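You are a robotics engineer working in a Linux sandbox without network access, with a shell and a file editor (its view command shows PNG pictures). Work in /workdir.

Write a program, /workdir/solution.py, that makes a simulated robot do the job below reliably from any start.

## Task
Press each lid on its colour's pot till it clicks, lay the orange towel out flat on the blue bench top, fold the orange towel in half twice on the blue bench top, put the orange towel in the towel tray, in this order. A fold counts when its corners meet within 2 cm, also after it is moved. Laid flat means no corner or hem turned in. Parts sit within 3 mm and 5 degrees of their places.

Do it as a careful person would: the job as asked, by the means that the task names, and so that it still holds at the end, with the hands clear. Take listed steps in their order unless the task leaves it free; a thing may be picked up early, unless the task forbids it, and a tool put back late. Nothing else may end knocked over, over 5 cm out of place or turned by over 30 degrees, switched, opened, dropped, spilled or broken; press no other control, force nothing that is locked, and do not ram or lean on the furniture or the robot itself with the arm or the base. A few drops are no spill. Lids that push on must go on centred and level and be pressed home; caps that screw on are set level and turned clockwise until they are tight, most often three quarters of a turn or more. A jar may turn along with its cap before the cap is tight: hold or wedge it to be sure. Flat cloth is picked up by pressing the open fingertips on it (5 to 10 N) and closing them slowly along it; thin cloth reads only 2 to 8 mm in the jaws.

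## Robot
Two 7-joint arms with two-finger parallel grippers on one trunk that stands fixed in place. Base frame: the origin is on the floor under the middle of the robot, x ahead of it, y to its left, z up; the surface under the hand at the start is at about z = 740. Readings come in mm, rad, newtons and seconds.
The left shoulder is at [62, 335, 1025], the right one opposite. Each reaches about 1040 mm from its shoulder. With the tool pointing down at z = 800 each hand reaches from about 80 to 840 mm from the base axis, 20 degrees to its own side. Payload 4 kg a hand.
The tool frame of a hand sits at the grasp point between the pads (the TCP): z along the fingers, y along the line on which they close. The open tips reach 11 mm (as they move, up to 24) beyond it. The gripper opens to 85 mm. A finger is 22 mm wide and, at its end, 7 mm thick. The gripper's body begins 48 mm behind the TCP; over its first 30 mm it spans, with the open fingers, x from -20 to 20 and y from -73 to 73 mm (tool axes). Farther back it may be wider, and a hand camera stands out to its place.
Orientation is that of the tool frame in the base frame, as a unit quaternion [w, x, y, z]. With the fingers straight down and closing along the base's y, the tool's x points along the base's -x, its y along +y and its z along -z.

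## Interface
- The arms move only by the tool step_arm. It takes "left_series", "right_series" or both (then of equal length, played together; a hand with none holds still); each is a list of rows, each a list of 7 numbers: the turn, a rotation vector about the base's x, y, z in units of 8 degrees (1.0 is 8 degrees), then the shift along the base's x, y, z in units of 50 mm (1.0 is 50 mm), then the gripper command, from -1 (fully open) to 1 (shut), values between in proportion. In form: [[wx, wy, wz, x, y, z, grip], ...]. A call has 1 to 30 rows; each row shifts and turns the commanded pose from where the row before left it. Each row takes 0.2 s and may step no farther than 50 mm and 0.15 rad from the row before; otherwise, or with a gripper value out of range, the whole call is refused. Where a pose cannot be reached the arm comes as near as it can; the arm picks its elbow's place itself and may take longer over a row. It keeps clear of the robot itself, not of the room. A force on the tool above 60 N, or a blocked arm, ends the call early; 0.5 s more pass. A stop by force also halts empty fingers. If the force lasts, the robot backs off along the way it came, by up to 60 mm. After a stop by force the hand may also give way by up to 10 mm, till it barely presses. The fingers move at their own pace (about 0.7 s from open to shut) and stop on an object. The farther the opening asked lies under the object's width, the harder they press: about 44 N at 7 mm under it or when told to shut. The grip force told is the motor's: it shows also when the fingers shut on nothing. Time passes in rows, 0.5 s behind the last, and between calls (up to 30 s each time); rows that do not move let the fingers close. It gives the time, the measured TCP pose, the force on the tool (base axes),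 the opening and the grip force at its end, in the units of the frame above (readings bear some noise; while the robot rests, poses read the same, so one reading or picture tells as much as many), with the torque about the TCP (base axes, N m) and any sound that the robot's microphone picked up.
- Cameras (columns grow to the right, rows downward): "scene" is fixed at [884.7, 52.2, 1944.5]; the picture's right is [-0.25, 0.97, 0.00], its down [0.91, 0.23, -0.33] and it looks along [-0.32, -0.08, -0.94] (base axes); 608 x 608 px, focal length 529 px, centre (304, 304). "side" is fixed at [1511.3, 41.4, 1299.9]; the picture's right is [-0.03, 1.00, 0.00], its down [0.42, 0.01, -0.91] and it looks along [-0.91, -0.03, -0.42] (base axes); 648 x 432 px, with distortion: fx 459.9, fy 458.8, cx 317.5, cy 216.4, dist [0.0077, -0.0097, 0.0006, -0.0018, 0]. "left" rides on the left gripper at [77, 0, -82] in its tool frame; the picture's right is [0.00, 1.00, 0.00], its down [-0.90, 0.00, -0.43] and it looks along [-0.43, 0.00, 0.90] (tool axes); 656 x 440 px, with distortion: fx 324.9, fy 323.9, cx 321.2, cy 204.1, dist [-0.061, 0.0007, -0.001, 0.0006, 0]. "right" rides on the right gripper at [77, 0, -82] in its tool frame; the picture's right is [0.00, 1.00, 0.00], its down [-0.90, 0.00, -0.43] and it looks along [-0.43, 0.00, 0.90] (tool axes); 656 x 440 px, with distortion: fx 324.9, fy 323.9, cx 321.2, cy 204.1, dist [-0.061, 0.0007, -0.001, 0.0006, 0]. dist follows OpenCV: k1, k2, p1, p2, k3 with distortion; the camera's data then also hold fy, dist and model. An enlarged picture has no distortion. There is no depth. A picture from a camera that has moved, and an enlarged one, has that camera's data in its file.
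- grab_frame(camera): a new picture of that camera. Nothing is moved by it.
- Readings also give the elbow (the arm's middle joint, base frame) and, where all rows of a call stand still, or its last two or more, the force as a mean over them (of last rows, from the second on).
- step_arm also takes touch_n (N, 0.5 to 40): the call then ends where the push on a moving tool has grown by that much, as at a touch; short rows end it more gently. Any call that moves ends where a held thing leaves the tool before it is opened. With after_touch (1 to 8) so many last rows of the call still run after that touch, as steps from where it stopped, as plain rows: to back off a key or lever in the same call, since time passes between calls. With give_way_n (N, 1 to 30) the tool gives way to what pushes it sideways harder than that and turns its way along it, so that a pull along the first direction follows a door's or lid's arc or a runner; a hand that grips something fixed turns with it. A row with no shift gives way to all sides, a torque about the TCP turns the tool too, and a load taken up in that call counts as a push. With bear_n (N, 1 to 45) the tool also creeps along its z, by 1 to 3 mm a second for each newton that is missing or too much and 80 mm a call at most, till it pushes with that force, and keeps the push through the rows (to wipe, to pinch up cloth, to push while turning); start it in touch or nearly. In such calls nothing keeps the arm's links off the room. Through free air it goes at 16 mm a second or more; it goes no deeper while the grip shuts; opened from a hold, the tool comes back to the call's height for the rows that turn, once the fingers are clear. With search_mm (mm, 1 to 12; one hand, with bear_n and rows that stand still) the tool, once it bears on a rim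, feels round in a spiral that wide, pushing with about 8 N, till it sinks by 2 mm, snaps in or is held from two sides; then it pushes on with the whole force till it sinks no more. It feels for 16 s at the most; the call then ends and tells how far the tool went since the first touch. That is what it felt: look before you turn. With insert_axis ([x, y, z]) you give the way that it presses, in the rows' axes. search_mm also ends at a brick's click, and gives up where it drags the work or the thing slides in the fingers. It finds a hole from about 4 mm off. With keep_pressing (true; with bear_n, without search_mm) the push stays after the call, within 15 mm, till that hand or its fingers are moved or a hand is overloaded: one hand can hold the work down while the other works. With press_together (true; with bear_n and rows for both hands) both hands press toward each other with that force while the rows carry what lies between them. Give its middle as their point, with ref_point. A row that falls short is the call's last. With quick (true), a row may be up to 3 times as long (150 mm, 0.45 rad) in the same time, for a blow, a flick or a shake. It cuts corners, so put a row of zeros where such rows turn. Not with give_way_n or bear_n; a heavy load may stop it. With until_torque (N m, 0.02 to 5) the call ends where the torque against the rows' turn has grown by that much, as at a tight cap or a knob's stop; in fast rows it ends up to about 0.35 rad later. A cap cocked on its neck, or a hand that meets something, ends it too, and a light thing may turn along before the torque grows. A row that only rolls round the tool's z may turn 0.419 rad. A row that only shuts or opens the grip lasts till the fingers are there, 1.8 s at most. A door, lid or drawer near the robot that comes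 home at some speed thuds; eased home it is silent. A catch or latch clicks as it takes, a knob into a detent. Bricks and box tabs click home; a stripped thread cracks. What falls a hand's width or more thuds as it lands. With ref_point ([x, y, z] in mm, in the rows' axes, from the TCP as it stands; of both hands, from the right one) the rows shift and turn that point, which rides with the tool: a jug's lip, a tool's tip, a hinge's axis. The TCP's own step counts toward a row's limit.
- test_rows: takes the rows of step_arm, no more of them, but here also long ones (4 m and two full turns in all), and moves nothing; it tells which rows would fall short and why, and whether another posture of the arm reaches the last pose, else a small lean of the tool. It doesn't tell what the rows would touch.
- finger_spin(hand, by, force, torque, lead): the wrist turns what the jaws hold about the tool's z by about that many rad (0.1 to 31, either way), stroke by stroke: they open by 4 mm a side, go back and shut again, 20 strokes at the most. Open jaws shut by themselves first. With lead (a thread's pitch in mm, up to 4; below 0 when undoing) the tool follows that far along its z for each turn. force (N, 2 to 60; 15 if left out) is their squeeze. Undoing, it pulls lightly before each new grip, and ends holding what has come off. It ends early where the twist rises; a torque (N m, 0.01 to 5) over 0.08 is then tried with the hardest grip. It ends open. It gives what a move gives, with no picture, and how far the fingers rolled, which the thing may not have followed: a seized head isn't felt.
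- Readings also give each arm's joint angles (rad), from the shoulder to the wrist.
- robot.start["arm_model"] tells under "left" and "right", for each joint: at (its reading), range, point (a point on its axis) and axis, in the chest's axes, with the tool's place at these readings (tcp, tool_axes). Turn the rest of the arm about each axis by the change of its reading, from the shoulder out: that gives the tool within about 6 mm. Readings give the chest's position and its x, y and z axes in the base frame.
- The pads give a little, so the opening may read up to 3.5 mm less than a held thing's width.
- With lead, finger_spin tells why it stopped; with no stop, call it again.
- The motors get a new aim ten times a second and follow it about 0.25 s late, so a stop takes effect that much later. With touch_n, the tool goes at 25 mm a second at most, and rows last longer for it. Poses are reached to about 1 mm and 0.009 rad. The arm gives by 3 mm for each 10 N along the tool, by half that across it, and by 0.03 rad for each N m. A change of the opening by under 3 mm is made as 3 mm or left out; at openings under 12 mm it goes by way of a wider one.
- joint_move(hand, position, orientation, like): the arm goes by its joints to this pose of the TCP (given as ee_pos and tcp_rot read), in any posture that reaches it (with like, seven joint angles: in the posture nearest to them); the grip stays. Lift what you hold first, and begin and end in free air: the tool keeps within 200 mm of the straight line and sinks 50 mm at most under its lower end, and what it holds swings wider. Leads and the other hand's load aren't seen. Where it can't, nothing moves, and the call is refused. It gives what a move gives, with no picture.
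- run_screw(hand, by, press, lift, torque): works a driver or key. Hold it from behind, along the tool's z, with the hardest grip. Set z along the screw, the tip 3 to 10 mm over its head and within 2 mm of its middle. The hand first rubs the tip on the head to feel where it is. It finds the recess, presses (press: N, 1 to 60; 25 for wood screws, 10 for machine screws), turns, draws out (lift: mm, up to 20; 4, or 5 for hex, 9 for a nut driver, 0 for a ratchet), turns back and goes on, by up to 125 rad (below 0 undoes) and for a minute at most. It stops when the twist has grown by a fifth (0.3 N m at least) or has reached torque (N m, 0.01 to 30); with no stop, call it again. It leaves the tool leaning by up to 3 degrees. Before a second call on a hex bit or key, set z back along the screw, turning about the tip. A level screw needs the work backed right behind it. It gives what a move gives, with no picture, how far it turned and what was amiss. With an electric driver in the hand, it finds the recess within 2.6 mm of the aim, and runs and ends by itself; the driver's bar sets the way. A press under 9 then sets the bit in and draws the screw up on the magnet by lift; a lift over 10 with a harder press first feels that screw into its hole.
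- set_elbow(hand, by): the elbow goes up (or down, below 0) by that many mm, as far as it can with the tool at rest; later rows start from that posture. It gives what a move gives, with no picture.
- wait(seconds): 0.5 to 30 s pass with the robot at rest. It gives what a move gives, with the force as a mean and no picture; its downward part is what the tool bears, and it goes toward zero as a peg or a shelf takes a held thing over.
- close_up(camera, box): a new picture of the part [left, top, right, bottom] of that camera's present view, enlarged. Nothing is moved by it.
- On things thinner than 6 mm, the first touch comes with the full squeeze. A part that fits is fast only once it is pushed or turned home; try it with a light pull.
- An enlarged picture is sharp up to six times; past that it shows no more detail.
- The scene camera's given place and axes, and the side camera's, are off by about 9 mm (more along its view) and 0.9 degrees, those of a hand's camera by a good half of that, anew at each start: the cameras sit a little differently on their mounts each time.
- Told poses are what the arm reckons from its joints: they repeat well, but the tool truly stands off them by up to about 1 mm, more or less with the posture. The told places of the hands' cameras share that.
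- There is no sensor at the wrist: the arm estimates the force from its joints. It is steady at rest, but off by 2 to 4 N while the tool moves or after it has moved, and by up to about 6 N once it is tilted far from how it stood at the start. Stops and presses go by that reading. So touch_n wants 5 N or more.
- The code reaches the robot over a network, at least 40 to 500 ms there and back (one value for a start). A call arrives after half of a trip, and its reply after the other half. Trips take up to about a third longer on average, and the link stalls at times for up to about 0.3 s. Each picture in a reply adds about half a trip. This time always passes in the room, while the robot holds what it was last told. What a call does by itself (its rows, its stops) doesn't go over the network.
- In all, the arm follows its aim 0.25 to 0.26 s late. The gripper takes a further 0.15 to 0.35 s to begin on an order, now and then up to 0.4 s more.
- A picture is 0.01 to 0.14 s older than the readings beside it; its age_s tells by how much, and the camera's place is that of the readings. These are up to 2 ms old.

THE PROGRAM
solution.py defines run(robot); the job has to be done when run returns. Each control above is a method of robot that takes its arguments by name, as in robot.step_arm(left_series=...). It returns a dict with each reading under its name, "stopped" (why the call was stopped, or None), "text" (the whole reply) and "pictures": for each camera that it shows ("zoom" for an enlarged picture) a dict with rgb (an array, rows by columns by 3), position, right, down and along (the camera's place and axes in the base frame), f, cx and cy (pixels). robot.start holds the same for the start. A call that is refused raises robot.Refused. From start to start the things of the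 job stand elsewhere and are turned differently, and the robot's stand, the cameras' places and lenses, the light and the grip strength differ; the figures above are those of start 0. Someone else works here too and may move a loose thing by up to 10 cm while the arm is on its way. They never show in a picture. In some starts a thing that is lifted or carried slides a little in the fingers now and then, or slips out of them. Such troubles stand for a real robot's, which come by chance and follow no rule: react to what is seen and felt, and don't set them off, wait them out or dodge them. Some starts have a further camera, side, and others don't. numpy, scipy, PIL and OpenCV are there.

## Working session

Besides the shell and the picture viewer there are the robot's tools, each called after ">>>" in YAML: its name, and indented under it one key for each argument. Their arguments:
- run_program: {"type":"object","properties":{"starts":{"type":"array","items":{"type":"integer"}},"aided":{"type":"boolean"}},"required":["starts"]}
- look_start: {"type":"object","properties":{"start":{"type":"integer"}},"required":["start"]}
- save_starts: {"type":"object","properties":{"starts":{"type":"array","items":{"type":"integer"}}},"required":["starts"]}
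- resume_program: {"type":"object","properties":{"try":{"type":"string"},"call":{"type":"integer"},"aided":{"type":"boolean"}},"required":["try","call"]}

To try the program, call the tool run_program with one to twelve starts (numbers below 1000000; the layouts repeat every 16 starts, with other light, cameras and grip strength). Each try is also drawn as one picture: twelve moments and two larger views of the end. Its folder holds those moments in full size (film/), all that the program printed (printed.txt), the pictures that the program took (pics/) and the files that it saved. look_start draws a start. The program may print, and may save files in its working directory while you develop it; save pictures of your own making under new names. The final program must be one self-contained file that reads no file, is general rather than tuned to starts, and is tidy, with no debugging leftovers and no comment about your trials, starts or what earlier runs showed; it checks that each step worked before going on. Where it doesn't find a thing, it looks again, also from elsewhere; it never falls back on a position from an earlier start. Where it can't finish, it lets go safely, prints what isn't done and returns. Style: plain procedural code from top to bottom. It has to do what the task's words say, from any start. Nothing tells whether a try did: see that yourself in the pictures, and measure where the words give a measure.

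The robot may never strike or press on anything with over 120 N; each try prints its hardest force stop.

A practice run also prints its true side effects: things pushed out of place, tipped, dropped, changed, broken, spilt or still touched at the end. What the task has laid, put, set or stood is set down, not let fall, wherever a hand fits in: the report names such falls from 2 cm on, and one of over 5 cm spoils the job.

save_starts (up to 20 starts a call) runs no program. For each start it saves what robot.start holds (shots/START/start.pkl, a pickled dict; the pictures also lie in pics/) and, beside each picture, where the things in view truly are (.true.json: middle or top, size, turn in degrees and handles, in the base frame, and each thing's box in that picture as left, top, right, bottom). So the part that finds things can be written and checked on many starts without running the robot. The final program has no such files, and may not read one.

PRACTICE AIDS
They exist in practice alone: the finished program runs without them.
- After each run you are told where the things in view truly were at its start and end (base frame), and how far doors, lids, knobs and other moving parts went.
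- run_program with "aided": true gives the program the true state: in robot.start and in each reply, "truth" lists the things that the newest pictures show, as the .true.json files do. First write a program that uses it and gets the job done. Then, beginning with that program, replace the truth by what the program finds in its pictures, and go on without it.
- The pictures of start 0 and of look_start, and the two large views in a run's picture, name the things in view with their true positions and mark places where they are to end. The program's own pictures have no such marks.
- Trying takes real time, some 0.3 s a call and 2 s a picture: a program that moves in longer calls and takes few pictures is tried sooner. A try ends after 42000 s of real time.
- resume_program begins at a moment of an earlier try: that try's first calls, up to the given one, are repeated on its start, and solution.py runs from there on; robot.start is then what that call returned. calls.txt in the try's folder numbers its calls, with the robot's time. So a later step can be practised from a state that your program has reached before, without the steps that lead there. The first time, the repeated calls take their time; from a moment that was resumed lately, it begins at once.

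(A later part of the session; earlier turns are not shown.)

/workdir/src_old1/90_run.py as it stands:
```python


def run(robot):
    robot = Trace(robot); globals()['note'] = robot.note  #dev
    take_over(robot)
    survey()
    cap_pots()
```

```bash
cd /workdir && cat src/50_handling.py src/60_spread.py
```

```text
# ---------------------------------------------------------------- handling the towel
#
# A grip is a place, the direction along which the fingers close there, and the direction in which the cloth is to
# lead off toward the other hand. Cloth buckles best along its weave, so the fingers close along an edge if one shows.

PINCH_OPENING = 40.0
HEM_INSET, SIDE_INSET = 28.0, 18.0   # how far in from the hem and from the side a corner is pinched


class Lost(Exception):
    """The towel is not held, or does not lie, as it should."""


def thickness(hand):
    return float(reading(hand, "gripper_width"))


def has_cloth(hand):
    return aim[hand][6] == 0 and thickness(hand) >= 0.8


def fingertips(hand):
    return aim[hand][:3] + tool_axes(aim[hand])[:, 2] * tip_reach(aim[hand][6])


def tips_pose(place, height, yaw, opening, lean):
    """The pose that has its fingertips over a place, their lowest edge that high above the bench."""
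    at = pose(place, BENCH + height + 11 * np.sin(np.radians(length(lean))), yaw, opening, lean)
    return shifted(at, -tool_axes(at)[:, 2] * tip_reach(opening))


def level_pose(hand, place, height, yaw, opening, lean=(0, 0)):
    """A pose with both fingertips equally high, as near that yaw and lean as the reach allows."""
    outward = bearing(hand, place)
    askew = wrap(yaw - outward, 180)
    for swivel in range(0, 91, 10):
        eased = np.sign(askew) * min(swivel, abs(askew))
        way = heading(outward + askew - eased)
        for tilt in sorted(range(-24, 25 + swivel // 3, 2), key=lambda tilt: abs(tilt - way @ lean)):
            at = tips_pose(place, height, yaw - eased, opening, tilt * way)
            if within_reach(hand, at) and within_reach(hand, shifted(at, [0, 0, 45])):
                return at
    raise Lost


def holding(hand, place, height, lead, lean=(0, 0)):
    """The pose that holds the pinched cloth over a place, leading off from the fingers along `lead`."""
    outward = bearing(hand, place)
    yaw = outward + 180 + np.clip(wrap(angle_of(lead) - state["twist"][hand] - outward - 180), -140, 140)
    for tilt in sorted(range(-30, 82, 2), key=abs):
        at = tips_pose(place, height, yaw, 0, lean + tilt * heading(outward))
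        if within_reach(hand, at):
            break
    return at


def kept_apart(places, pose_for):
    """Poses over a place for each hand, leant apart as far as wrists and cameras need; a far hand leans least."""
    for lean in range(0, 32, 2):
        toward = {hand: unit(places.get(OTHER[hand], place) - place) for hand, place in places.items()}
        poses = {hand: pose_for(hand, lean * min(1, 1 + way[0]) * way) for hand, way in toward.items()}
        wrists = [at[:3] - HAND_LENGTH * tool_axes(at)[:, 2] for at in poses.values()]
        cameras = [at[:3] + tool_axes(at) @ CAMERA_PLACE for at in poses.values()]
        if len(poses) == 1 or (length(wrists[0] - wrists[1]) > 240 and length(cameras[0] - cameras[1]) > 110):
            break
    return poses


def both_holding(middle, height, span, line=90.0):
    """Both hands either side of a place, `line` pointing from the right one to the left one."""
    places = {hand: middle + SIDE[hand] * heading(line) * span / 2 for hand in HANDS}
    return kept_apart(places, lambda hand, lean: holding(hand, places[hand], height, -SIDE[hand] * heading(line), lean))


def pinch_yaw(hand, place, closing, lead):
    """Of the two yaws that close the fingers along a direction, the one that leaves the wrist room to turn."""
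    wanted = angle_of(lead) + 180 + 45 * SIDE[hand]
    middle = bearing(hand, place) + 180
    turn = wrap(wanted + wrap(angle_of(closing) + 90 - wanted, 180) - middle)
    return middle + (turn if abs(turn) <= 118 else wrap(turn + 180))


def pressing_poses(grips, opening):
    """The poses that put the fingertips on the bench at these grips."""
    return kept_apart({hand: grip[0] for hand, grip in grips.items()},
                      lambda hand, lean: level_pose(hand, grips[hand][0], -2, pinch_yaw(hand, *grips[hand]), opening, lean))


def touch_down(poses, pile, plan=None):
    """Brings the fingertips down on cloth at most `pile` high, unless it no longer lies as in the plan."""
    if not all(travel(hand, shifted(at, [0, 0, 45]), height=at[2] + 90) for hand, at in poses.items()):
        raise Lost
    if plan and not undisturbed(plan, poses):
        raise Lost
    move({hand: shifted(at, [0, 0, pile + 6]) for hand, at in poses.items()}, step=20)
    move(poses, step=5, touch_n=6)


def work_fingers(hands, opening, force, drift):
    """Opens or shuts the fingers slowly while they press on the cloth; each hand shifts by its drift meanwhile."""
    rows = []
    for part in np.linspace(0, 1, 9)[1:]:
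        rows.append({})
        for hand in hands:
            before = aim[hand][6]
            width = before + part * (opening - before)
            sink = tool_axes(aim[hand])[:, 2] * (tip_reach(before) - tip_reach(width))
            # Rows that also shift a little do not wait for the fingers, which then move evenly.
            rows[-1][hand] = shifted(aim[hand], sink + part * np.append(drift.get(hand, (0.4, 0)), 0), width)
    move({"rows": 2}, *rows, {"rows": 2}, bear_n=force)


def withdraw(hands):
    move({hand: shifted(aim[hand], -50 * tool_axes(aim[hand])[:, 2]) for hand in hands}, step=17)


def let_go(hands, opening=50.0):
    set_opening(hands, opening)
    withdraw(hands)


def pinch(grips, pile, plan=None, thinnest=1.7, thickest=30.0, drift=None):
    """Presses the open fingertips on the cloth and closes them along it; tells whether each holds a proper fold."""
    touch_down(pressing_poses(grips, PINCH_OPENING), pile, plan)
    work_fingers(grips, 0, 9, drift or {})
    for hand, (place, closing, lead) in grips.items():
        state["twist"][hand] = angle_of(lead) - aim[hand][5]
        note('pinched', hand, np.round(place), 'w', thickness(hand), 'g', reading(hand, 'grasp_force'), 'lean', round(length(aim[hand][3:5])), 'twist', round(wrap(state['twist'][hand])))  #dev
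    if all(thinnest < thickness(hand) < thickest for hand in grips):
        return True
    work_fingers(grips, PINCH_OPENING, 6, {hand: -way for hand, way in (drift or {}).items()})
    withdraw(grips)
    return False


def smooth_out(strokes, pile):
    """Sets two fingertips down at a place and spreads them: one holds the cloth, the other wipes it outward."""
    grips = {hand: (place + 6 * outward, outward, -outward) for hand, (place, outward) in strokes.items()}
    poses = pressing_poses(grips, 12)
    closing = {hand: heading(at[5] + 90) for hand, at in poses.items()}
    outward = {hand: way * np.sign(way @ strokes[hand][1]) for hand, way in closing.items()}
    touch_down({hand: shifted(at, [0, 0, 0, *(2 * outward[hand])]) for hand, at in poses.items()}, pile)
    work_fingers(strokes, 70, 7, {hand: 29 * way for hand, way in outward.items()})
    withdraw(strokes)
    report('smoothed')  #dev


def fingers_fit(place, closing):
    reach = PINCH_OPENING / 2 + 14
    return all(room_at(point) > 3 for point in patch(place, closing, (-reach, 0, reach), left_of(closing), (-13, 13)))


def corner_grip(corner, deep=False):
    """A grip at a point of the outline where the fingers have room, or None."""
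    tip, hem, side, inward = (corner[part] for part in ("tip", "hem", "side", "inward"))
    grips = [(tip + depth * inward, heading(angle_of(inward) + turn), inward)
             for depth in (32, 44, 56) for turn in (0, 30, -30, 60, -60)]
    if corner["woven"] and deep:
        grips.insert(0, (tip + 60 * inward, side, inward))
    elif corner["woven"]:
        grips[:0] = [(tip + (SIDE_INSET + more) * hem + (HEM_INSET + further) * side, side, hem)
                     for more, further in ((0, 0), (12, 0), (0, 12))]
    return next((grip for grip in grips if fingers_fit(*grip[:2])), None)


def take_corner(hand, corner, deep=False):
    """Looks closely at a point of the outline and pinches it up; gives it as seen then, or None."""
    expected = corner["tip"]
    for _ in range(3):
        grip = corner_grip(corner, deep)
        if grip is None:
            return None
        turn = wrap(pinch_yaw(hand, *grip) - bearing(hand, grip[0]) - 180)
        plan = plan_of(look(hand, corner["tip"] + 10 * corner["inward"], BENCH, 250, np.clip(turn, -90, 90)))
        close = [seen for seen in corners_of(plan) if length(seen["tip"] - expected) < 45]
        note('examine', hand, np.round(corner['tip']), [(np.round(c['tip']), c['flaws']) for c in close])  #dev
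        if close and close[0]["flaw"] < max(1, corner["flaw"]):
            corner = close[0]
        elif close:
            corner = dict(corner, tip=nearest([seen["tip"] for seen in close], expected, 45))
        grip = corner_grip(corner, deep)
        if grip is None or not share(plan, "cloth", grip[0]):
            return None
        if pinch({hand: grip}, 14.0 if corner["flaw"] < 1 else 30.0):
            return corner
    return None


def carry(*legs, step=40.0):
    """Moves hands that hold the towel, and makes sure that they still do."""
    arrived = move(*legs, step=step)
    if not arrived or not all(has_cloth(hand) for hand in HANDS if any(hand in leg for leg in legs)):
        raise Lost


def held_line():
    """Middle, span and direction of the line from the right hand's fingertips to the left one's."""
    left, right = fingertips("left")[:2], fingertips("right")[:2]
    return (left + right) / 2, length(left - right), angle_of(left - right)


def hoist(to, height, span, line):
    """Lifts the towel with both hands till it hangs free, then takes it over a place."""
    middle, _, start = held_line()
    turn = wrap(line - start)
    carry({hand: leant_out(hand, shifted(aim[hand], [0, 0, 20])) for hand in HANDS}, step=10)
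    carry(*[both_holding(middle + part ** 2 * (to - middle), 20 + min(1, 1.6 * part) * (height - 20), span,
                         start + part * turn) for part in np.linspace(0, 1, 9)[1:]], step=32)


def tauten(middle, height, most):
    """Draws the hands apart till the cloth between them pulls; gives a span that keeps it nearly taut."""
    taut = not move(both_holding(middle, height, most), step=2.5, touch_n=8)
    span = held_line()[1] - 7 * taut
    note('taut', taut, round(span), reading('left', 'ft_force'), reading('right', 'ft_force'))  #dev
    return span


def laying_path(end, direction, hanging):
    """Places and heights for a hold that lets hanging cloth touch down trailing, and lays it out up to `end`."""
    stations = [(1.25 * hanging + 70, hanging + 7), (hanging + 10, hanging - 18), (hanging - 40, hanging - 38),
                (40, 28), (0, 5)]
    return [(end - way * direction, height) for way, height in stations]


def put_down():
    """Lowers whatever the hands still hold onto the free strip of bench and lets go of it."""
    holders = [hand for hand in HANDS if has_cloth(hand)]
    if len(holders) == 2:
        move(both_holding(strip_place(330), 330, min(held_line()[1], 240)))
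    for hand in HANDS:
        if hand not in holders[:1] and length(aim[hand][:3] - rest_pose(hand)[:3]) > 30:
            let_go([hand])
            park(hand)
    for hand in holders[:1]:
        lead = (0, -SIDE[hand])
        move({hand: leant_out(hand, shifted(aim[hand], [0, 0, max(0.0, 930 - aim[hand][2])]))},
             {hand: holding(hand, strip_place(400), 420, lead)}, {hand: holding(hand, strip_place(130), 20, lead), "step": 30})
        let_go([hand])


# ---------------------------------------------------------------- laying it out flat

HEM_SPAN = TOWEL_WIDTH - 2 * SIDE_INSET   # between two holds on the corners of a hem
HEM_DROP = TOWEL_LENGTH - HEM_INSET - 8   # how far the towel hangs down from them


def hand_for(corner):
    """The hand that, holding this corner, has the hem hanging on the robot's side of its fingers."""
    return "left" if left_of(corner["hem"]) @ corner["side"] > 0 else "right"


def take_hold(plan, shake_out):
    """Pinches the towel at its best corner, or at its worst to shake folds out; gives the hand and the corner."""
    corners = [corner for corner in corners_of(plan) if corner_grip(corner)]
    for corner in corners[::-1 if shake_out else 1][:4]:
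        hand = hand_for(corner) if corner["woven"] else "left" if corner["inward"][1] < 0 else "right"
        park(OTHER[hand])
        taken = take_corner(hand, corner)
        if taken:
            return hand, taken
    raise Lost


def take_lowest_corner(hand, deep):
    """Hangs the towel from a hand, trails its lowest corner out on the bench, and pinches it with the other."""
    other, side = OTHER[hand], SIDE[hand]
    park(other)
    for _ in range(2):
        rise = leant_out(hand, shifted(aim[hand], [0, 0, max(0.0, 930 - aim[hand][2])]))
        carry({hand: rise}, {hand: holding(hand, strip_place(210, -side * 140), 530, (0, -side))}, {"rows": 3})
        carry({hand: holding(hand, strip_place(210, side * 120), 270, (0, -side))},
              {hand: holding(hand, strip_place(210, side * 225), 150, (0, -side))}, step=30)
        expected = strip_place(210, -side * 60)
        plan = plan_of(look(other, expected, BENCH, 400, side * 90 - bearing(other, expected)))
        trailing = [corner for corner in corners_of(plan)
                    if length(corner["tip"] - fingertips(hand)[:2]) > 215 and side * corner["inward"][1] > -0.2]
        note('trailing', [(np.round(c['tip']), c['flaws']) for c in trailing])  #dev
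        trailing.sort(key=lambda corner: 40 * np.clip(corner["flaw"], 1, 2) + side * corner["tip"][1])
        for corner in trailing[:2]:
            taken = take_corner(other, corner, deep)
            if taken:
                return taken
        park(other)
    raise Lost


def lay_as_triangle(keeper):
    """Lays the towel down from two opposite ends and lets go of one; the corners between point to the robot."""
    free, side = OTHER[keeper], SIDE[keeper]
    span = np.clip(held_line()[1] - 10, 240, 320)
    carry(both_holding(strip_place(200), 280, span), both_holding(strip_place(150), 390, span))
    span = tauten(strip_place(150), 390, 390)
    carry(both_holding(strip_place(20), 330, span), {"rows": 2}, step=25)
    side_view()  #dev
    aside = next((side * way for way in range(-20, 90, 10)
                  if room_at(strip_place(360, side * (way - span / 2))) > 60), side * 90)
    carry(both_holding(strip_place(125), 215, span), both_holding(strip_place(320, aside), 72, span),
          both_holding(strip_place(360, aside), 68, span), step=26)
    carry({free: holding(free, strip_place(360, aside - side * (span / 2 - 15)), 20, (0, side))}, step=20)
    let_go([free])


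def take_other_end_of_hem(keeper):
    """Looks for the corner whose hem runs to the hand that holds the triangle, and pinches it with the other."""
    free, held = OTHER[keeper], fingertips(keeper)[:2]
    corners = corners_of(plan_of(look(free, held - [200, SIDE[keeper] * 150], BENCH, 380)))
    note('peaks', keeper, np.round(held), [(np.round(c['tip']), round(float(c['flaw']), 1), round(c['hem'] @ unit(held - c['tip']), 2), round(length(held - c['tip']))) for c in corners])  #dev
    for corner in corners:
        to_keeper = held - corner["tip"]
        if corner["woven"] and corner["hem"] @ unit(to_keeper) > 0.88 and 190 < length(to_keeper) < TOWEL_WIDTH + 10:
            return take_corner(free, corner) is not None
    return False


def take_hem_by_triangle(plan, shake_out):
    """Gets hold of both ends of a hem of the crumpled towel."""
    keeper, kept = take_hold(plan, shake_out)
    for _ in range(3):
        lowest = take_lowest_corner(keeper, kept["flaw"] < 1)
        if kept["flaw"] >= 1 and lowest["flaw"] < kept["flaw"]:
            keeper, kept = OTHER[keeper], lowest
        note('keeper', keeper, round(float(kept['flaw']), 2), 'normal' if hand_for(kept) == keeper else 'mirror')  #dev
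        lay_as_triangle(keeper)
        if take_other_end_of_hem(keeper):
            return
        kept = dict(kept, flaw=np.inf)
    raise Lost


def take_bare_hem(plan, ends):
    """Pinches both ends of a hem at once."""
    left, right = sorted(ends, key=lambda end: -end["tip"][1] - 0.15 * SIDE[hand_for(end)] * TOWEL_WIDTH / 2)
    if not pinch({"left": corner_grip(left), "right": corner_grip(right)}, 24, plan):
        raise Lost


def lay_from_hem():
    """Lays the towel down toward the robot, till the held hem is past the bench's edge and can fall open there."""
    span = np.clip(held_line()[1], 200, HEM_SPAN - 8)
    hoist(strip_place(300), HEM_DROP + 45, span, 90)
    span = tauten(strip_place(300), HEM_DROP + 45, HEM_SPAN)
    path = laying_path(strip_place(-24), heading(180), HEM_DROP)
    carry(both_holding(path[0][0], HEM_DROP + 30, span), both_holding(*path[0], span), {"rows": 2}, step=25)
    side_view()  #dev
    beyond = strip_place(max(-50, 212 - state["near"]))
    carry(*[both_holding(*station, span) for station in path[1:-1]], both_holding(beyond, 12, span), step=24)
    report('laid')  #dev
    let_go(HANDS)


def hangs_over_edge(outline):
    """Whether the towel lies open across the bench's near edge."""
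    at_edge = outline[outline[:, 0] < state["near"] + 12]
    far_end = outline[outline[:, 0] > outline[:, 0].max() - 70]
    return len(at_edge) > 0 and np.ptp(at_edge[:, 1]) > 200 and np.ptp(far_end[:, 1]) > 250


def front():
    """How far in from the near edge the hands can work on a hem."""
    return max(28, 315 - state["near"])


def draw_in(plan):
    """Presses the shut fingertips on the towel's far end and slides it till all of it is on the bench."""
    shape = shape_of(plan)
    far = shape["corners"][np.argsort(shape["corners"][:, 0])[2:]]
    across = unit(far[0] - far[1]) * np.sign(far[0][1] - far[1][1])
    start, goal = far.mean(0) + 75 * left_of(across), strip_place(front() + TOWEL_LENGTH - 75)

    def pressing(part):
        way = unit(across + part * (heading(90) - across))
        return {hand: level_pose(hand, start + part * (goal - start) + SIDE[hand] * 122 * way, -2, 180, 0) for hand in HANDS}

    touch_down(pressing(0), 12)
    move({"rows": 2}, *[{hand: shifted(at, [0, 0, 2]) for hand, at in pressing(part).items()}
                        for part in np.linspace(0.1, 1, 10)], step=16, bear_n=7)
    withdraw(HANDS)


def lies_flat(shape):
    short_by = [TOWEL_LENGTH, TOWEL_WIDTH] - shape["sizes"]
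    return np.abs(short_by).max() < 10 and shape["ends"].max() < 11 and shape["gaps"].max() < 9 and shape["stray"] < 2.5


def nearly_flat(shape):
    return np.all(shape["sizes"] > [TOWEL_LENGTH - 70, TOWEL_WIDTH - 14]) and shape["stray"] < 4.2


def smooth_corners(shape):
    """Wipes out the corners that are curled or turned in, and the near hem if that is folded back."""
    along, folded_back = shape["along"], TOWEL_LENGTH - shape["sizes"][0]
    for end in (-1, 1):
        strokes = {}
        for corner, gap in zip(shape["corners"], shape["gaps"]):
            side = np.sign((corner - shape["centre"]) @ left_of(along))
            hand, outward = "left" if side > 0 else "right", unit(end * along + side * left_of(along))
            if end * (corner - shape["centre"]) @ along < 0:
                continue
            if end < 0 and folded_back > 12:
                strokes[hand] = (corner + (folded_back + 26) * along - side * 30 * left_of(along), -along)
            elif gap > 6:
                strokes[hand] = (corner - max(70, 2 * gap + 26) * outward, outward)
        note('strokes', end, list(strokes))  #dev
        if strokes:
            for hand in set(HANDS) - set(strokes):
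                park(hand)
            smooth_out(strokes, 14)


def spread_towel(shake_out):
    """Lays the towel out flat; gives its plan."""
    smoothed = lost = False
    while state["reply"]["time"] < state["deadline"]:
        plan = overview()
        shape = shape_of(plan)
        if lies_flat(shape):
            return plan
        hems = [hem for hem in bare_hems(plan) if all(corner_grip(end) for end in hem) and not (lost or shake_out)]
        try:
            if hangs_over_edge(plan["outline"]) and not lost:
                note('ACTION draw')  #dev
                draw_in(plan)
            elif nearly_flat(shape) and not smoothed:
                note('ACTION smooth')  #dev
                smoothed = True
                smooth_corners(shape)
            else:
                note('ACTION', [[(np.round(c['tip']), round(float(c['flaw']), 1)) for c in hem] for hem in hems])  #dev
                if hems:
                    take_bare_hem(plan, hems[-1 if nearly_flat(shape) else 0])
                else:
                    take_hem_by_triangle(plan, shake_out)
                smoothed = shake_out = False
                lay_from_hem()
            lost = False
        except Lost:
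            note('LOST', __import__('traceback').format_exc().split('File')[-2:])  #dev
            lost = True
            put_down()
    raise Trouble("the towel was not laid out flat")
```

```bash
cd /workdir && cat src/70_fold.py src/90_run.py build.py dev/tracer.py dev/common.py dev/story.py dev/show.py dev/ov.py; ls runs | tail -30; nproc
```

```text
# ---------------------------------------------------------------- folding it and putting it away

FOLDED_ONCE = np.array([TOWEL_WIDTH, TOWEL_LENGTH / 2])
FOLDED_TWICE = np.array([TOWEL_LENGTH / 2, TOWEL_WIDTH / 2])
GRIP_MARGIN = 20.0   # between a hold on a crease and the towel's edge


def neatly_folded(shape, sizes):
    """Whether the layers lie on each other so well that they cover hardly more than one of them does."""
    excess = shape["sizes"] - sizes
    return excess.min() > -10 and excess.max() < 14 and shape["gaps"].max() < 12 and shape["stray"] < 4


def grips_along(middle, line, size):
    """A grip at either end of a line across the towel."""
    return {hand: (middle + SIDE[hand] * line * (size / 2 - GRIP_MARGIN), left_of(line), -SIDE[hand] * line)
            for hand in HANDS}


def lay_folded(end, direction, hanging, line):
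    """Lifts the pinched crease till the halves hang together, and lays them out with the crease at `end`."""
    span = held_line()[1]
    path = laying_path(end, direction, hanging)
    hoist(path[0][0], hanging + 25, span, line)
    report('hanging')  #dev
    carry(both_holding(*path[0], span, line), {"rows": 3}, step=20)
    side_view()  #dev
    carry(*[both_holding(*station, span, line) for station in path[1:]], step=20)
    let_go(HANDS, 24)


def fold_across(plan):
    """Folds the flat towel hem to hem; gives its plan."""
    for _ in range(3):
        shape = shape_of(plan)
        grips = grips_along(shape["centre"], left_of(shape["along"]), TOWEL_WIDTH)
        grips = {hand: (on_stripe(plan, place, closing), closing, lead) for hand, (place, closing, lead) in grips.items()}
        if lies_flat(shape) and pinch(grips, 8, plan):
            crease = max(40, 360 - state["near"])
            lay_folded(strip_place(crease), heading(180), TOWEL_LENGTH / 2 - 8, 90)
            return overview(430, strip_place(crease + 100))
        plan = overview()
    raise Lost


def fold_again(plan):
    """Folds the doubled towel side to side; gives its plan."""
    for _ in range(4):
        shape = shape_of(plan)
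        if not neatly_folded(shape, FOLDED_ONCE):
            break
        line = left_of(shape["along"]) * np.sign(left_of(shape["along"])[0])
        if pinch(grips_along(shape["centre"], line, FOLDED_ONCE[1]), 10, plan, thinnest=2.7, thickest=8):
            lay_folded(np.array([shape["centre"][0], state["middle"] + 110]), heading(90), TOWEL_WIDTH / 2 - 12, 0)
            return overview(400, np.array([shape["centre"][0], state["middle"] + 45]))
        plan = overview(430, shape["centre"])
    raise Lost


def lay_in_tray():
    """Carries the hanging towel over the tray's far wall, lets it touch down there and lays it out across."""
    centre, along, _ = state["tray"]
    span, line = held_line()[1], angle_of(along) + 6
    across = heading(line + 90)
    hoist(centre + 135 * across, 190, span, line)
    carry(both_holding(centre + 135 * across, 142, span, line), {"rows": 2}, step=20)
    side_view()  #dev
    carry(*[both_holding(centre + way * across, height, span, line)
            for way, height in ((100, 100), (60, 60), (20, 32), (-58, 16))], step=15)
    let_go(HANDS, 24)


def put_in_tray(plan):
    """Takes the folded towel by its last crease into the tray, and checks that it lies there as neatly."""
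    find_tray([state["tray"][0]] + tray_spots())
    for _ in range(4):
        shape = shape_of(plan)
        if not neatly_folded(shape, FOLDED_TWICE):
            break
        outward = left_of(shape["along"])
        grips = grips_along(shape["centre"] + (shape["sizes"][1] / 2 - 8) * outward, shape["along"], FOLDED_TWICE[0])
        if pinch(grips, 20, plan, thinnest=3.5, drift={hand: -17 * outward for hand in HANDS}):
            lay_in_tray()
            plan = overview(400, state["tray"][0])
            shape = shape_of(plan)
            if neatly_folded(shape, FOLDED_TWICE) and max(outside("tray", corner) for corner in shape["corners"]) < 0:
                return shape
            break
        plan = overview(400, shape["centre"])
    raise Lost


def see_to_towel():
    """Spreads, folds and puts away the towel, beginning again wherever a step has gone wrong."""
    shake_out = False
    while state["reply"]["time"] < state["deadline"]:
        plan = spread_towel(shake_out)
        note('STAGE flat')  #dev
        try:
            plan = fold_across(plan)
            note('STAGE fold1')  #dev
            plan = fold_again(plan)
            note('STAGE fold2')  #dev
            shape = put_in_tray(plan)
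            note('STAGE tray')  #dev
            corner = shape["corners"][0]
            outward = unit(shape["along"] + left_of(shape["along"]))
            smooth_out({"left": (corner - 70 * outward, outward)}, 24)
            overview(400, state["tray"][0])
            return
        except Lost:
            note('LOST', __import__('traceback').format_exc().split('File')[-2:])  #dev
            shake_out = True
            put_down()
    raise Trouble("the towel was not folded and put in the tray")


def run(robot):
    robot = Trace(robot); globals()['note'] = robot.note  #dev
    take_over(robot)
    state["deadline"] = 620
    try:
        survey()
        cap_pots()
        find_free_strip()
        see_to_towel()
        print("The lids are on, and the towel lies folded in the tray.")
    except Trouble as trouble:
        print("Not done:", trouble)
    for hand in HANDS:
        park(hand)


def side_view():  #dev
    if 'side' in state["robot"].start["pictures"]: state["robot"].grab_frame(camera="side")  #dev
def report(tag):  #dev
    for t in state['reply'].get('truth', []):  #dev
        if t['name'] == 'orange towel':  #dev
            o = np.array(t['own_corners']); d = lambda i, j: round(length(o[i] - o[j]))  #dev
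            note('REPORT', tag, 'hems', d(0, 1), d(3, 2), 'sides', d(0, 3), d(1, 2), 'diag', d(0, 2), d(1, 3), 'top', t['top_z'], 'open', t['lies_open'], np.round(o - [0, 0, 740]).astype(int).tolist())  #dev
"""build.py [final] [runfile]: joins src/*.py into solution.py"""
import sys,glob,re
final='final' in sys.argv
alt=[a for a in sys.argv[1:] if a.endswith('.py')]
files=sorted(glob.glob('/workdir/src/[0-9]*.py'))
text=''.join(open(f).read() for f in files)+''.join('\n\n'+open(f).read() for f in alt)
if final: text=''.join(l for l in text.splitlines(True) if not l.rstrip().endswith('#dev'))
else: text=text.replace('import cv2\n',"import sys; sys.path.insert(0,'/workdir/dev')\nfrom tracer import Trace\nnote=lambda *a:None\nimport cv2\n",1)
open('/workdir/solution.py','w').write(text)
compile(text,'solution.py','exec'); print(len(text.splitlines()),'lines')
"""Development wrapper: writes each call, its reply and the truth to trace.txt; keeps pictures with their state."""
import numpy as np, time, pickle, sys, builtins, cv2
class Trace:
    def __init__(s,robot):
        s.r=robot; s.start=robot.start; s.Refused=robot.Refused; s.f=open('trace.txt','w',buffering=1); s.n=0; s.t0=time.time(); s.state=robot.start
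    def note(s,*a): s.f.write('## '+' '.join(map(str,a))+'\n')
    def __getattr__(s,name):
        def call(**kw):
            try: r=getattr(s.r,name)(**kw)
            except s.Refused as e:
                s.f.write(f'REFUSED {name} {e}\n'); raise
            s.n+=1
            opts={k:(len(v) if k.endswith('series') else v) for k,v in kw.items() if k not in('like','orientation')}
            fr=sys._getframe(1); who=[]
            while fr and fr.f_code.co_name!='run' and len(who)<4: who.append(fr.f_code.co_name); fr=fr.f_back
            line=f"{s.n} {name[:4]} {'<'.join(w for w in who if w not in('move','<genexpr>'))} {' '.join(f'{k[:5]}={v}' for k,v in opts.items())}"
            if 'time' in r:
                s.state=r
                line+=f" t={r['time']} real={time.time()-s.t0:.0f}"
                for h in('left','right'):
                    if h+'_series' in kw or kw.get('hand')==h: line+=f"\n     {h[0]} {r[h+'_ee_pos']} F={r[h+'_ft_force']} w={r[h+'_gripper_width']} g={r[h+'_grasp_force']} q={np.round(r[h+'_joint angles'],1).tolist()}"
                ex=[l for l in r['text'].split('\n') if not l.startswith(('time','left_','right_','chest')) and 'joints allow' not in l and not l.startswith('stops so far')]
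                if ex: line+='\n     !! '+' | '.join(ex)
                for t in r.get('truth',[]):
                    if t['name']=='orange towel':
                        x=f"\n     towel {np.round(t['own_corners']).astype(int).tolist()} open={t['lies_open']} top={t['top_z']}"
                        if x!=getattr(s,'__dict__').get('lt'): line+=x; s.lt=x
                    elif 'lid' in t['name']:
                        x=(t['centre'],t['tilt'])
                        if x!=s.__dict__.get(t['name']): line+=f"\n     {t['name']} {x}"; s.__dict__[t['name']]=x
            elif name=='test_rows': line+=' '+r['text']
            for c,p in r['pictures'].items():
                q={k:v for k,v in p.items() if k!='rgb'}; q['jpg']=cv2.imencode('.png',p['rgb'])[1]
                pickle.dump(dict(mount=dict(sys._getframe(1).f_globals.get('mount',{})),cam=q,camera=kw.get('camera'),who=who,truth=r.get('truth'),state={k:v for k,v in s.state.items() if k not in('pictures','text')}),open(f'shot_{s.n:03d}.pkl','wb'))
            s.f.write(line+'\n')
            return r
        return call
def load(f):
    d=pickle.load(open(f,'rb')); d['cam']['rgb']=cv2.imdecode(d['cam'].pop('jpg'),1); return d
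def side_view():
    state["robot"].grab_frame(camera="side")
def truth(name):
    for t in state['reply'].get('truth',[]):
        if t['name']==name: return t
def own(): return np.array(truth('orange towel')['own_corners'])
def dev_zone():
    import os,json,glob
    n=int(os.getcwd().split('start')[-1]); state['n']=n; T={}
    for f in sorted(glob.glob(f'/workdir/shots/{n%16}/pics/*.true.json')):
        d=json.load(open(f)); T.update({t['name']:t for t in (d if isinstance(d,list) else d['things'])})
    b=T['blue bench top']['top']; t=T['tray']; a=np.radians(t['yaw'])
    edge=t['top'][1]-120*abs(np.sin(a))-150*abs(np.cos(a))
    state['near']=b[0]-350; state['middle']=(edge+b[1]-270)/2; state['T']=T; state['rack']=(np.array([state['near']+190,b[1]-300]),heading(0),np.array([152,30])); state['tray']=(np.array(t['top'][:2]),heading(t['yaw']+90),np.array([150,120])); state['twist']={}
def dev_start(robot,resume=False):
    import pickle
    robot = Trace(robot); globals()['note'] = robot.note
    if resume:
        state.update(robot=robot,reply=robot.start,told='')
        for h in HANDS:
            aim[h]=pose((0,0),0,bearing(h,reading(h,'ee_pos'))+180,0 if thickness(h)<12 else thickness(h)); adopt_measured_pose(h)
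    else: take_over(robot)
    dev_zone(); M=pickle.load(open('/workdir/dev/mounts.pkl','rb'))
    if state['n'] in M: mount.update(M[state['n']])
    else: survey()
def tr(tag):
    t=truth('orange towel'); note('TR',tag,np.round(own()).astype(int).tolist(),'top',t['top_z'],'open',t['lies_open'])
def report(tag):
    o=own(); t=truth('orange towel'); d=lambda i,j:round(length(o[i]-o[j]))
    note('REPORT',tag,'hems',d(0,1),d(3,2),'sides',d(0,3),d(1,2),'diag',d(0,2),d(1,3),'top',t['top_z'],'open',t['lies_open'],np.round(o).astype(int).tolist())
def tipat(hand,place,h,way,opening=0):
    return level_pose(hand,np.array(place,float),h,pinch_yaw(hand,place,way),opening)
def plough(hand,a,b,h,step=10,**kw):
    a=np.array(a,float); b=np.array(b,float); way=unit(b-a)
    travel(hand,tipat(hand,a,30,way),height=830); move({hand:tipat(hand,a,h,way)},step=10)
    note('down',reading(hand,'ft_force'))
    move({hand:tipat(hand,b,h,way)},step=step,**kw); note('end',reading(hand,'ft_force')); tr('ploughed')
    move({hand:shifted(aim[hand],[0,0,40])},step=20)
def pinch2(low,opening,bear=9,pile=14,rate=4):
    if not move({h:shifted(at,[0,0,pile+6],opening) for h,at in low.items()},step=20): note('no way')
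    move(low,step=5,touch_n=6)
    ops=[*np.arange(opening-rate,11,-rate),0]
    closing=[{h:shifted(aim[h],[0.05*r],o) for h in low} for r,o in enumerate(ops,1)]
    move({'rows':2},*closing,{'rows':2},bear_n=bear)
    note('pinch2',opening,bear,[(h,thickness(h),float(reading(h,'grasp_force'))) for h in low]); tr('pinched')
def box(plan):
    (cx,cy),(a,b),ang=cv2.minAreaRect(plan['outline'].astype(np.float32))
    if a<b: a,b,ang=b,a,ang+90
    note('box',round(cx),round(cy),round(a),round(b),round(ang))
    return np.array([cx,cy]),heading(ang),heading(ang+90)
def pair(mid,h,span,line,leans,opening=0):
    out={}
    for hand,lean in zip(HANDS,leans):
        o=SIDE[hand]*heading(line); b=bearing(hand,mid)+180
        out[hand]=tips_pose(mid+o*span/2,h,b+wrap(angle_of(o)+180-b),opening,-lean*o)
    return out
def pics():
    for h in HANDS: state['robot'].grab_frame(camera=h)
    side_view()
def soft_path(end,d,hanging,run=90):
    """end: where the hold ends up"""
    st=[(-run-30,hanging+14),(-run*.45,hanging-8),(25,hanging-34),(hanging/2+25,hanging/2-12),(hanging-35,28),(hanging-3,12),(hanging,5)]
    return [(end+(w-hanging)*d,h) for w,h in st]
def rel(tag,mid,line):
    o=own(); a=heading(line); note('REL',tag,[(round((p[:2]-mid)@a),round((p[:2]-mid)@-left_of(a)),round(p[2]-740)) for p in o])
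def pair_pose(middle, height, span, line, opening=0, level=False, room=240):
    places = {hand: middle + SIDE[hand] * heading(line) * span / 2 for hand in HANDS}
    for apart in range(0, 40, 2):
        poses = {}
        for hand, place in places.items():
            way = heading(bearing(hand, place))
            if level: way = heading(line) * np.sign(way @ heading(line))
            for extra in range(0, 64, 2):
                poses[hand] = tips_pose(place, height, line + state["turn"], opening, extra * way - SIDE[hand] * apart * state.get("share",{}).get(hand,1) * heading(line))
                if within_reach(hand, poses[hand]): break
        wrists = [at[:3] - HAND_LENGTH * tool_axes(at)[:, 2] for at in poses.values()]
        if length(wrists[0] - wrists[1]) > room: break
    return poses
def go_pinch(mid,span,line,opening,bear,pile=12,rate=4):
    low=pair_pose(mid,-2,span,line,opening,True)
    note({h:np.round(a).tolist() for h,a in low.items()})
    for h,at in low.items(): travel(h,shifted(at,[0,0,pile+30]),height=at[2]+90)
    pinch2(low,opening,bear,pile,rate)
def lift_turn(mid,span,line,to,line2,height):
    move(pair_pose(mid,20,span,line),step=10); move(pair_pose(mid,height,span,line),step=22)
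    rel('hanging',mid,line)
    move(*[pair_pose(mid+p*(to-mid),height,span,line+p*(line2-line)) for p in(.25,.5,.75,1)],{'rows':3},step=25)
def release(opening=24):
    set_opening(HANDS,opening); move({h:shifted(aim[h],-60*tool_axes(aim[h])[:,2]) for h in HANDS},step=15)
"""story.py RUNGLOB: the towel part of a trace, short"""
import sys,glob,re,numpy as np
for run in sorted(glob.glob('/workdir/runs/'+sys.argv[1])):
    print('==',run[14:]); t=0; n=0; on=False; tw=None; pre=None; ex=''; head=''
    for l in open(run+'/trace.txt'):
        l=l.rstrip(); m=re.search(r' t=([\d.]+)',l)
        if m: t=float(m[1])
        if re.match(r'\d+ ',l): n=int(l.split()[0]); head=l.split()[2]
        if l.startswith('     towel'): tw=np.array(eval(l[11:l.index('open')]))
        if l.startswith('## tray'): on=True
        if not on and 'all' not in sys.argv: continue
        c=lambda x:re.sub(r'array|np.float64|\s+(?=[\s\],])|\.(?=[,\] ])|(?<=\[) +','',x)
        if l.startswith('## examine'):
            f=re.findall(r'\]\), array\(\[([^\]]*)\]',l); ex=round(max(map(float,f[0].split(','))),1) if f else None
        elif l.startswith('## pinched'):
            p=np.array(re.search(r'\[([^\]]*)\]',l)[1].split(),float); d=np.linalg.norm(tw[:,:2]-p,axis=1) if tw is not None else [0]
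            w=l.split(' w ')[1].split(); print(f'   {n} t{t:.0f} pinch {l.split()[2][0]} c{np.argmin(d)}@{min(d):.0f} flaw {ex} w {w[0]} lean {w[4]} tw {w[6]}'); ex=''
        elif l.startswith('## LOST'): print(n,f't{t:.0f} LOST',re.findall(r'in (\w+)',l))
        elif l.startswith('## peaks'): print('  ',n,'peaks',re.findall(r'\), ([\d.]+), (?:np.float64\()?(-?[\d.]+)\)?, (\d+)\)',l)[:3])
        elif l.startswith('## taut'): print('  ',l[3:].split('[')[0])
        elif l.startswith('## REPORT'):
            if 'overview' in l or 'smoothed' in l: o=eval(l[l.index('[['):]); print('  ',n,l[10:l.index('[[')],[q[2] for q in o])
        elif l.startswith('## shape'):
            x=c(l[9:]); sz=re.findall(r'\[([^\]]*)\]',x)
            if float(sz[-1].split()[0])<60 and float(x.split()[-1])<7 and x!=pre: print('      shape',x)
            pre=x
        elif l.startswith('## undist'):
            if min(eval(l[15:].replace('None','0')))<.97: print('  ',n,c(l[3:]))
        elif l.startswith(('## ACTION','## STAGE','## strip','## tray','## keeper','## strokes','REF')): print(n,f't{t:.0f}',c(l[3:])[:110])
        elif '!!' in l and 'changed by as much' not in l and 'pushes with' not in l: print('  ',n,head[:40],l.strip()[3:130])
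"""show.py RUN a-b,c cols size: plans (or raw pictures for fixed cameras) of shots"""
import sys; sys.path.insert(0,'/workdir/dev')
from viz import *
cols=int(sys.argv[2]); size=int(sys.argv[3]); ims=[]
for item in sys.argv[1].split(' '):
    run,sel=item.split(':'); raw=sel.endswith('r'); sel=sel.rstrip('r')
    for f in sorted(glob.glob(f'/workdir/runs/{run}/shot_*.pkl')):
        n=int(f[-7:-4])
        if any(int(p.split('-')[0])<=n<=int(p.split('-')[-1]) for p in sel.split(',')):
            v=shot(f)
            if v['hand'] in s.HANDS and not raw: ims.append(draw(v,size))
            else:
                im=(v['rgb'][...,::-1]*255).astype(np.uint8)
                if v['hand']=='side' and im.shape[1]==648: im=im[:,108:540]
                k=size/max(im.shape[:2]); im=cv2.resize(im,None,fx=k,fy=k,interpolation=cv2.INTER_AREA)
                im=cv2.copyMakeBorder(im,0,size-im.shape[0],0,size-im.shape[1],0); cv2.putText(im,v['name'],(4,16),0,.5,(0,255,255),2); ims.append(im)
grid(ims,cols); print(len(ims))
"""ov.py RUNGLOB cols size [least area]: overview plans, cropped round the towel"""
import sys; sys.path.insert(0,'/workdir/dev')
from viz import *
ims=[]; least=float(sys.argv[4]) if len(sys.argv)>4 else 0; size=int(sys.argv[3])
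for pat in sys.argv[1].split():
  fs=sorted(glob.glob(f'/workdir/runs/{pat}/shot_*.pkl'))
  for i,f in enumerate(fs):
    d=pickle.load(open(f,'rb'))
    if 'overview' not in d['who']: continue
    if i+1<len(fs) and 'overview' in pickle.load(open(fs[i+1],'rb'))['who'] and 0<int(fs[i+1][-7:-4])-int(f[-7:-4])<5: continue
    v=shot(f); p=s.plan_of(v)
    if len(p['outline'])==0: continue
    a=cv2.contourArea(p['outline'].astype(np.float32))/426/294
    if a<least: continue
    im=draw(v,size,p,(p['outline'].min(0)+p['outline'].max(0))/2,520); cv2.putText(im,f'{a:.2f}',(4,34),0,.5,(0,255,255),2); ims.append(im)
grid(ims,int(sys.argv[2])); print(len(ims))
012_start5
012_start6
012_start8
013_start1
014_start3
015_start1
016_start1
017_start1
018_start1
019_start1
020_start1
021_start1
022_start1
023_start1
024_start1
025_start1
026_start1
027_start1
028_start32
028_start33
028_start34
028_start35
028_start36
028_start37
028_start38
028_start40
028_start42
028_start45
028_start46
028_start47
2
```

```bash
cd /workdir && ls -ld --time-style=full-iso runs/001* runs/010* runs/015* runs/020* runs/027* runs/028_start32 runs/028_start47 src/90_run.py build.py | awk '{print $6,$7,$9}' && ls runs/028_start34 | head -20 && cat dev/viz.py dev/crop.py dev/zoom.py
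```

```text
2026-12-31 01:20:05.556612431 build.py
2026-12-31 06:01:49.739809504 runs/010_start0
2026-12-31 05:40:31.651762791 runs/010_start1
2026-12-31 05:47:53.691778947 runs/010_start2
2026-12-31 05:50:03.587783695 runs/010_start3
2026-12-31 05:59:24.095804181 runs/010_start4
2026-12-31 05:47:52.303778896 runs/010_start5
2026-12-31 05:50:09.699783918 runs/010_start6
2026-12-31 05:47:36.471778318 runs/010_start8
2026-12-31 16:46:49.025223932 runs/015_start1
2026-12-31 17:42:56.374450320 runs/020_start1
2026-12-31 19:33:01.642691738 runs/027_start1
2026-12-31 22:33:41.563087928 runs/028_start32
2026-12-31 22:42:39.855107602 runs/028_start47
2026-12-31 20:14:23.000286271 src/90_run.py
calls.txt
film
film.png
pics
printed.txt
shot_005.pkl
shot_008.pkl
shot_011.pkl
shot_014.pkl
shot_017.pkl
shot_020.pkl
shot_023.pkl
shot_026.pkl
shot_029.pkl
shot_032.pkl
shot_035.pkl
shot_038.pkl
shot_041.pkl
shot_046.pkl
shot_049.pkl
import sys,glob,json,os; sys.path.insert(0,'/workdir'); sys.path.insert(0,'/workdir/dev')
import numpy as np, cv2, importlib, pickle
import solution as s
from tracer import load
from scipy.spatial.transform import Rotation
def mkview(p,rgb,tool=np.eye(3),m=np.zeros(6)):
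    sm=cv2.GaussianBlur(rgb,(0,0),.8).astype(np.float32)/255
    return dict(rgb=sm,hsv=cv2.cvtColor(sm,cv2.COLOR_RGB2HSV),tool=tool,place=np.array(p['position'])+tool@m[:3],axes=Rotation.from_rotvec(tool@m[3:]).as_matrix()@np.column_stack([p['right'],p['down'],p['along']]),
      lens=np.array([[p['f'],0,p['cx']],[0,p.get('fy',p['f']),p['cy']],[0,0,1]],float),distortion=np.array(p.get('dist',np.zeros(5)),float))
def shot(f):
    d=load(f); h=d['camera']; m=np.zeros(6); tool=np.eye(3)
    if h in s.HANDS:
        tool=Rotation.from_quat(np.roll(d['state'][h+'_tcp_rot'],-1)).as_matrix(); m=d.get('mount',{}).get(h,m)
    v=mkview(d['cam'],d['cam']['rgb'],tool,m); v['hand']=h; v['truth']={t['name']:t for t in d.get('truth') or []}; v['who']=d['who']; v['name']=f.split('/')[-2][4:].replace('start','s')+':'+f[-7:-4]
    return v
def draw(v,size=600,plan=None,centre=None,span=None):
    plan=plan or s.plan_of(v); im=np.ascontiguousarray((plan['rgb'][...,::-1]*255).astype(np.uint8))
    P=lambda p:(int(round(p[1]-s.PLAN_ORIGIN[1])),int(round(p[0]-s.PLAN_ORIGIN[0])))
    for p in plan['outline']: im[P(p)[::-1]]=(255,0,0)
    for c in s.corners_of(plan):
        col=(0,255,0) if c['flaw']<1 else (0,0,255)
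        cv2.line(im,P(c['tip']),P(c['tip']+45*c['hem']),col,2); cv2.line(im,P(c['tip']),P(c['tip']+45*c['side']),col,1)
        cv2.putText(im,f"{c['flaw']:.1f}/{np.argmax(c['flaws'])}",P(c['tip']-c['inward']*22+[0,-22]),0,.5,(0,0,0),2)
    t=v.get('truth',{}).get('orange towel')
    if t:
        for i,c in enumerate(t['own_corners']): cv2.circle(im,P(c),4,(255,0,255),-1 if c[2]<752 else 1)
    if centre is None:
        a=v['axes'][:,2]; centre=(v['place']+a*(742-v['place'][2])/a[2])[:2]
    span=span or min(700,(v['place'][2]-740)*1.6)
    k=size/span; c=P(centre); im=cv2.warpAffine(im,np.array([[k,0,size/2-k*c[0]],[0,k,size/2-k*c[1]]]),(size,size))
    cv2.putText(im,v.get('name',''),(4,16),0,.5,(0,255,255),2)
    return im
def grid(ims,cols,out='/workdir/v/a.png'):
    ims=list(ims)
    while len(ims)%cols: ims.append(ims[0]*0)
    cv2.imwrite(out,np.vstack([np.hstack(ims[i:i+cols]) for i in range(0,len(ims),cols)]))
"""crop.py 'RUN:n:u,v,r ...' cols size gamma"""
import sys; sys.path.insert(0,'/workdir/dev')
from viz import *
cols=int(sys.argv[2]); size=int(sys.argv[3]); g=float(sys.argv[4]); ims=[]
for item in sys.argv[1].split(' '):
    run,n,pl=item.split(':'); im=load(f'/workdir/runs/{run}/shot_{int(n):03d}.pkl')['cam']['rgb'][...,::-1]
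    u,v,r=map(float,pl.split(',')); k=size/2/r
    im=cv2.warpAffine(np.ascontiguousarray(im),np.array([[k,0,size/2-k*u],[0,k,size/2-k*v]]),(size,size),flags=cv2.INTER_CUBIC)
    im=((im/255)**g*255).astype(np.uint8); cv2.putText(im,run[:3]+':'+n,(4,16),0,.5,(0,255,255),2); ims.append(im)
grid(ims,cols)
"""zoom.py 'RUN:n:x,y ...' cols size span: raw crops round a place"""
import sys; sys.path.insert(0,'/workdir/dev')
from viz import *
cols=int(sys.argv[2]); size=int(sys.argv[3]); span=float(sys.argv[4]); ims=[]
for item in sys.argv[1].split(' '):
    run,n,pl=item.split(':'); v=shot(f'/workdir/runs/{run}/shot_{int(n):03d}.pkl'); d=load(f'/workdir/runs/{run}/shot_{int(n):03d}.pkl')
    t=v['truth'].get('orange towel')
    p=np.array(t['own_corners'][int(pl)],float) if ',' not in pl else np.array([*map(float,pl.split(',')),742][:3])
    c=s.to_pixels(v,p)[0]; r=span/2*v['lens'][0,0]/s.length(p-v['place']); k=size/2/r
    im=cv2.warpAffine(np.ascontiguousarray(d['cam']['rgb'][...,::-1]),np.array([[k,0,size/2-k*c[0]],[0,k,size/2-k*c[1]]]),(size,size),flags=cv2.INTER_CUBIC)
    cv2.circle(im,(size//2,size//2),3,(255,0,255),1)
    cv2.putText(im,v['name']+' '+str(np.round(p).astype(int)),(4,16),0,.5,(0,255,255),2); ims.append(im)
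grid(ims,cols)ls: cannot access 'runs/001*': No such file or directory
```

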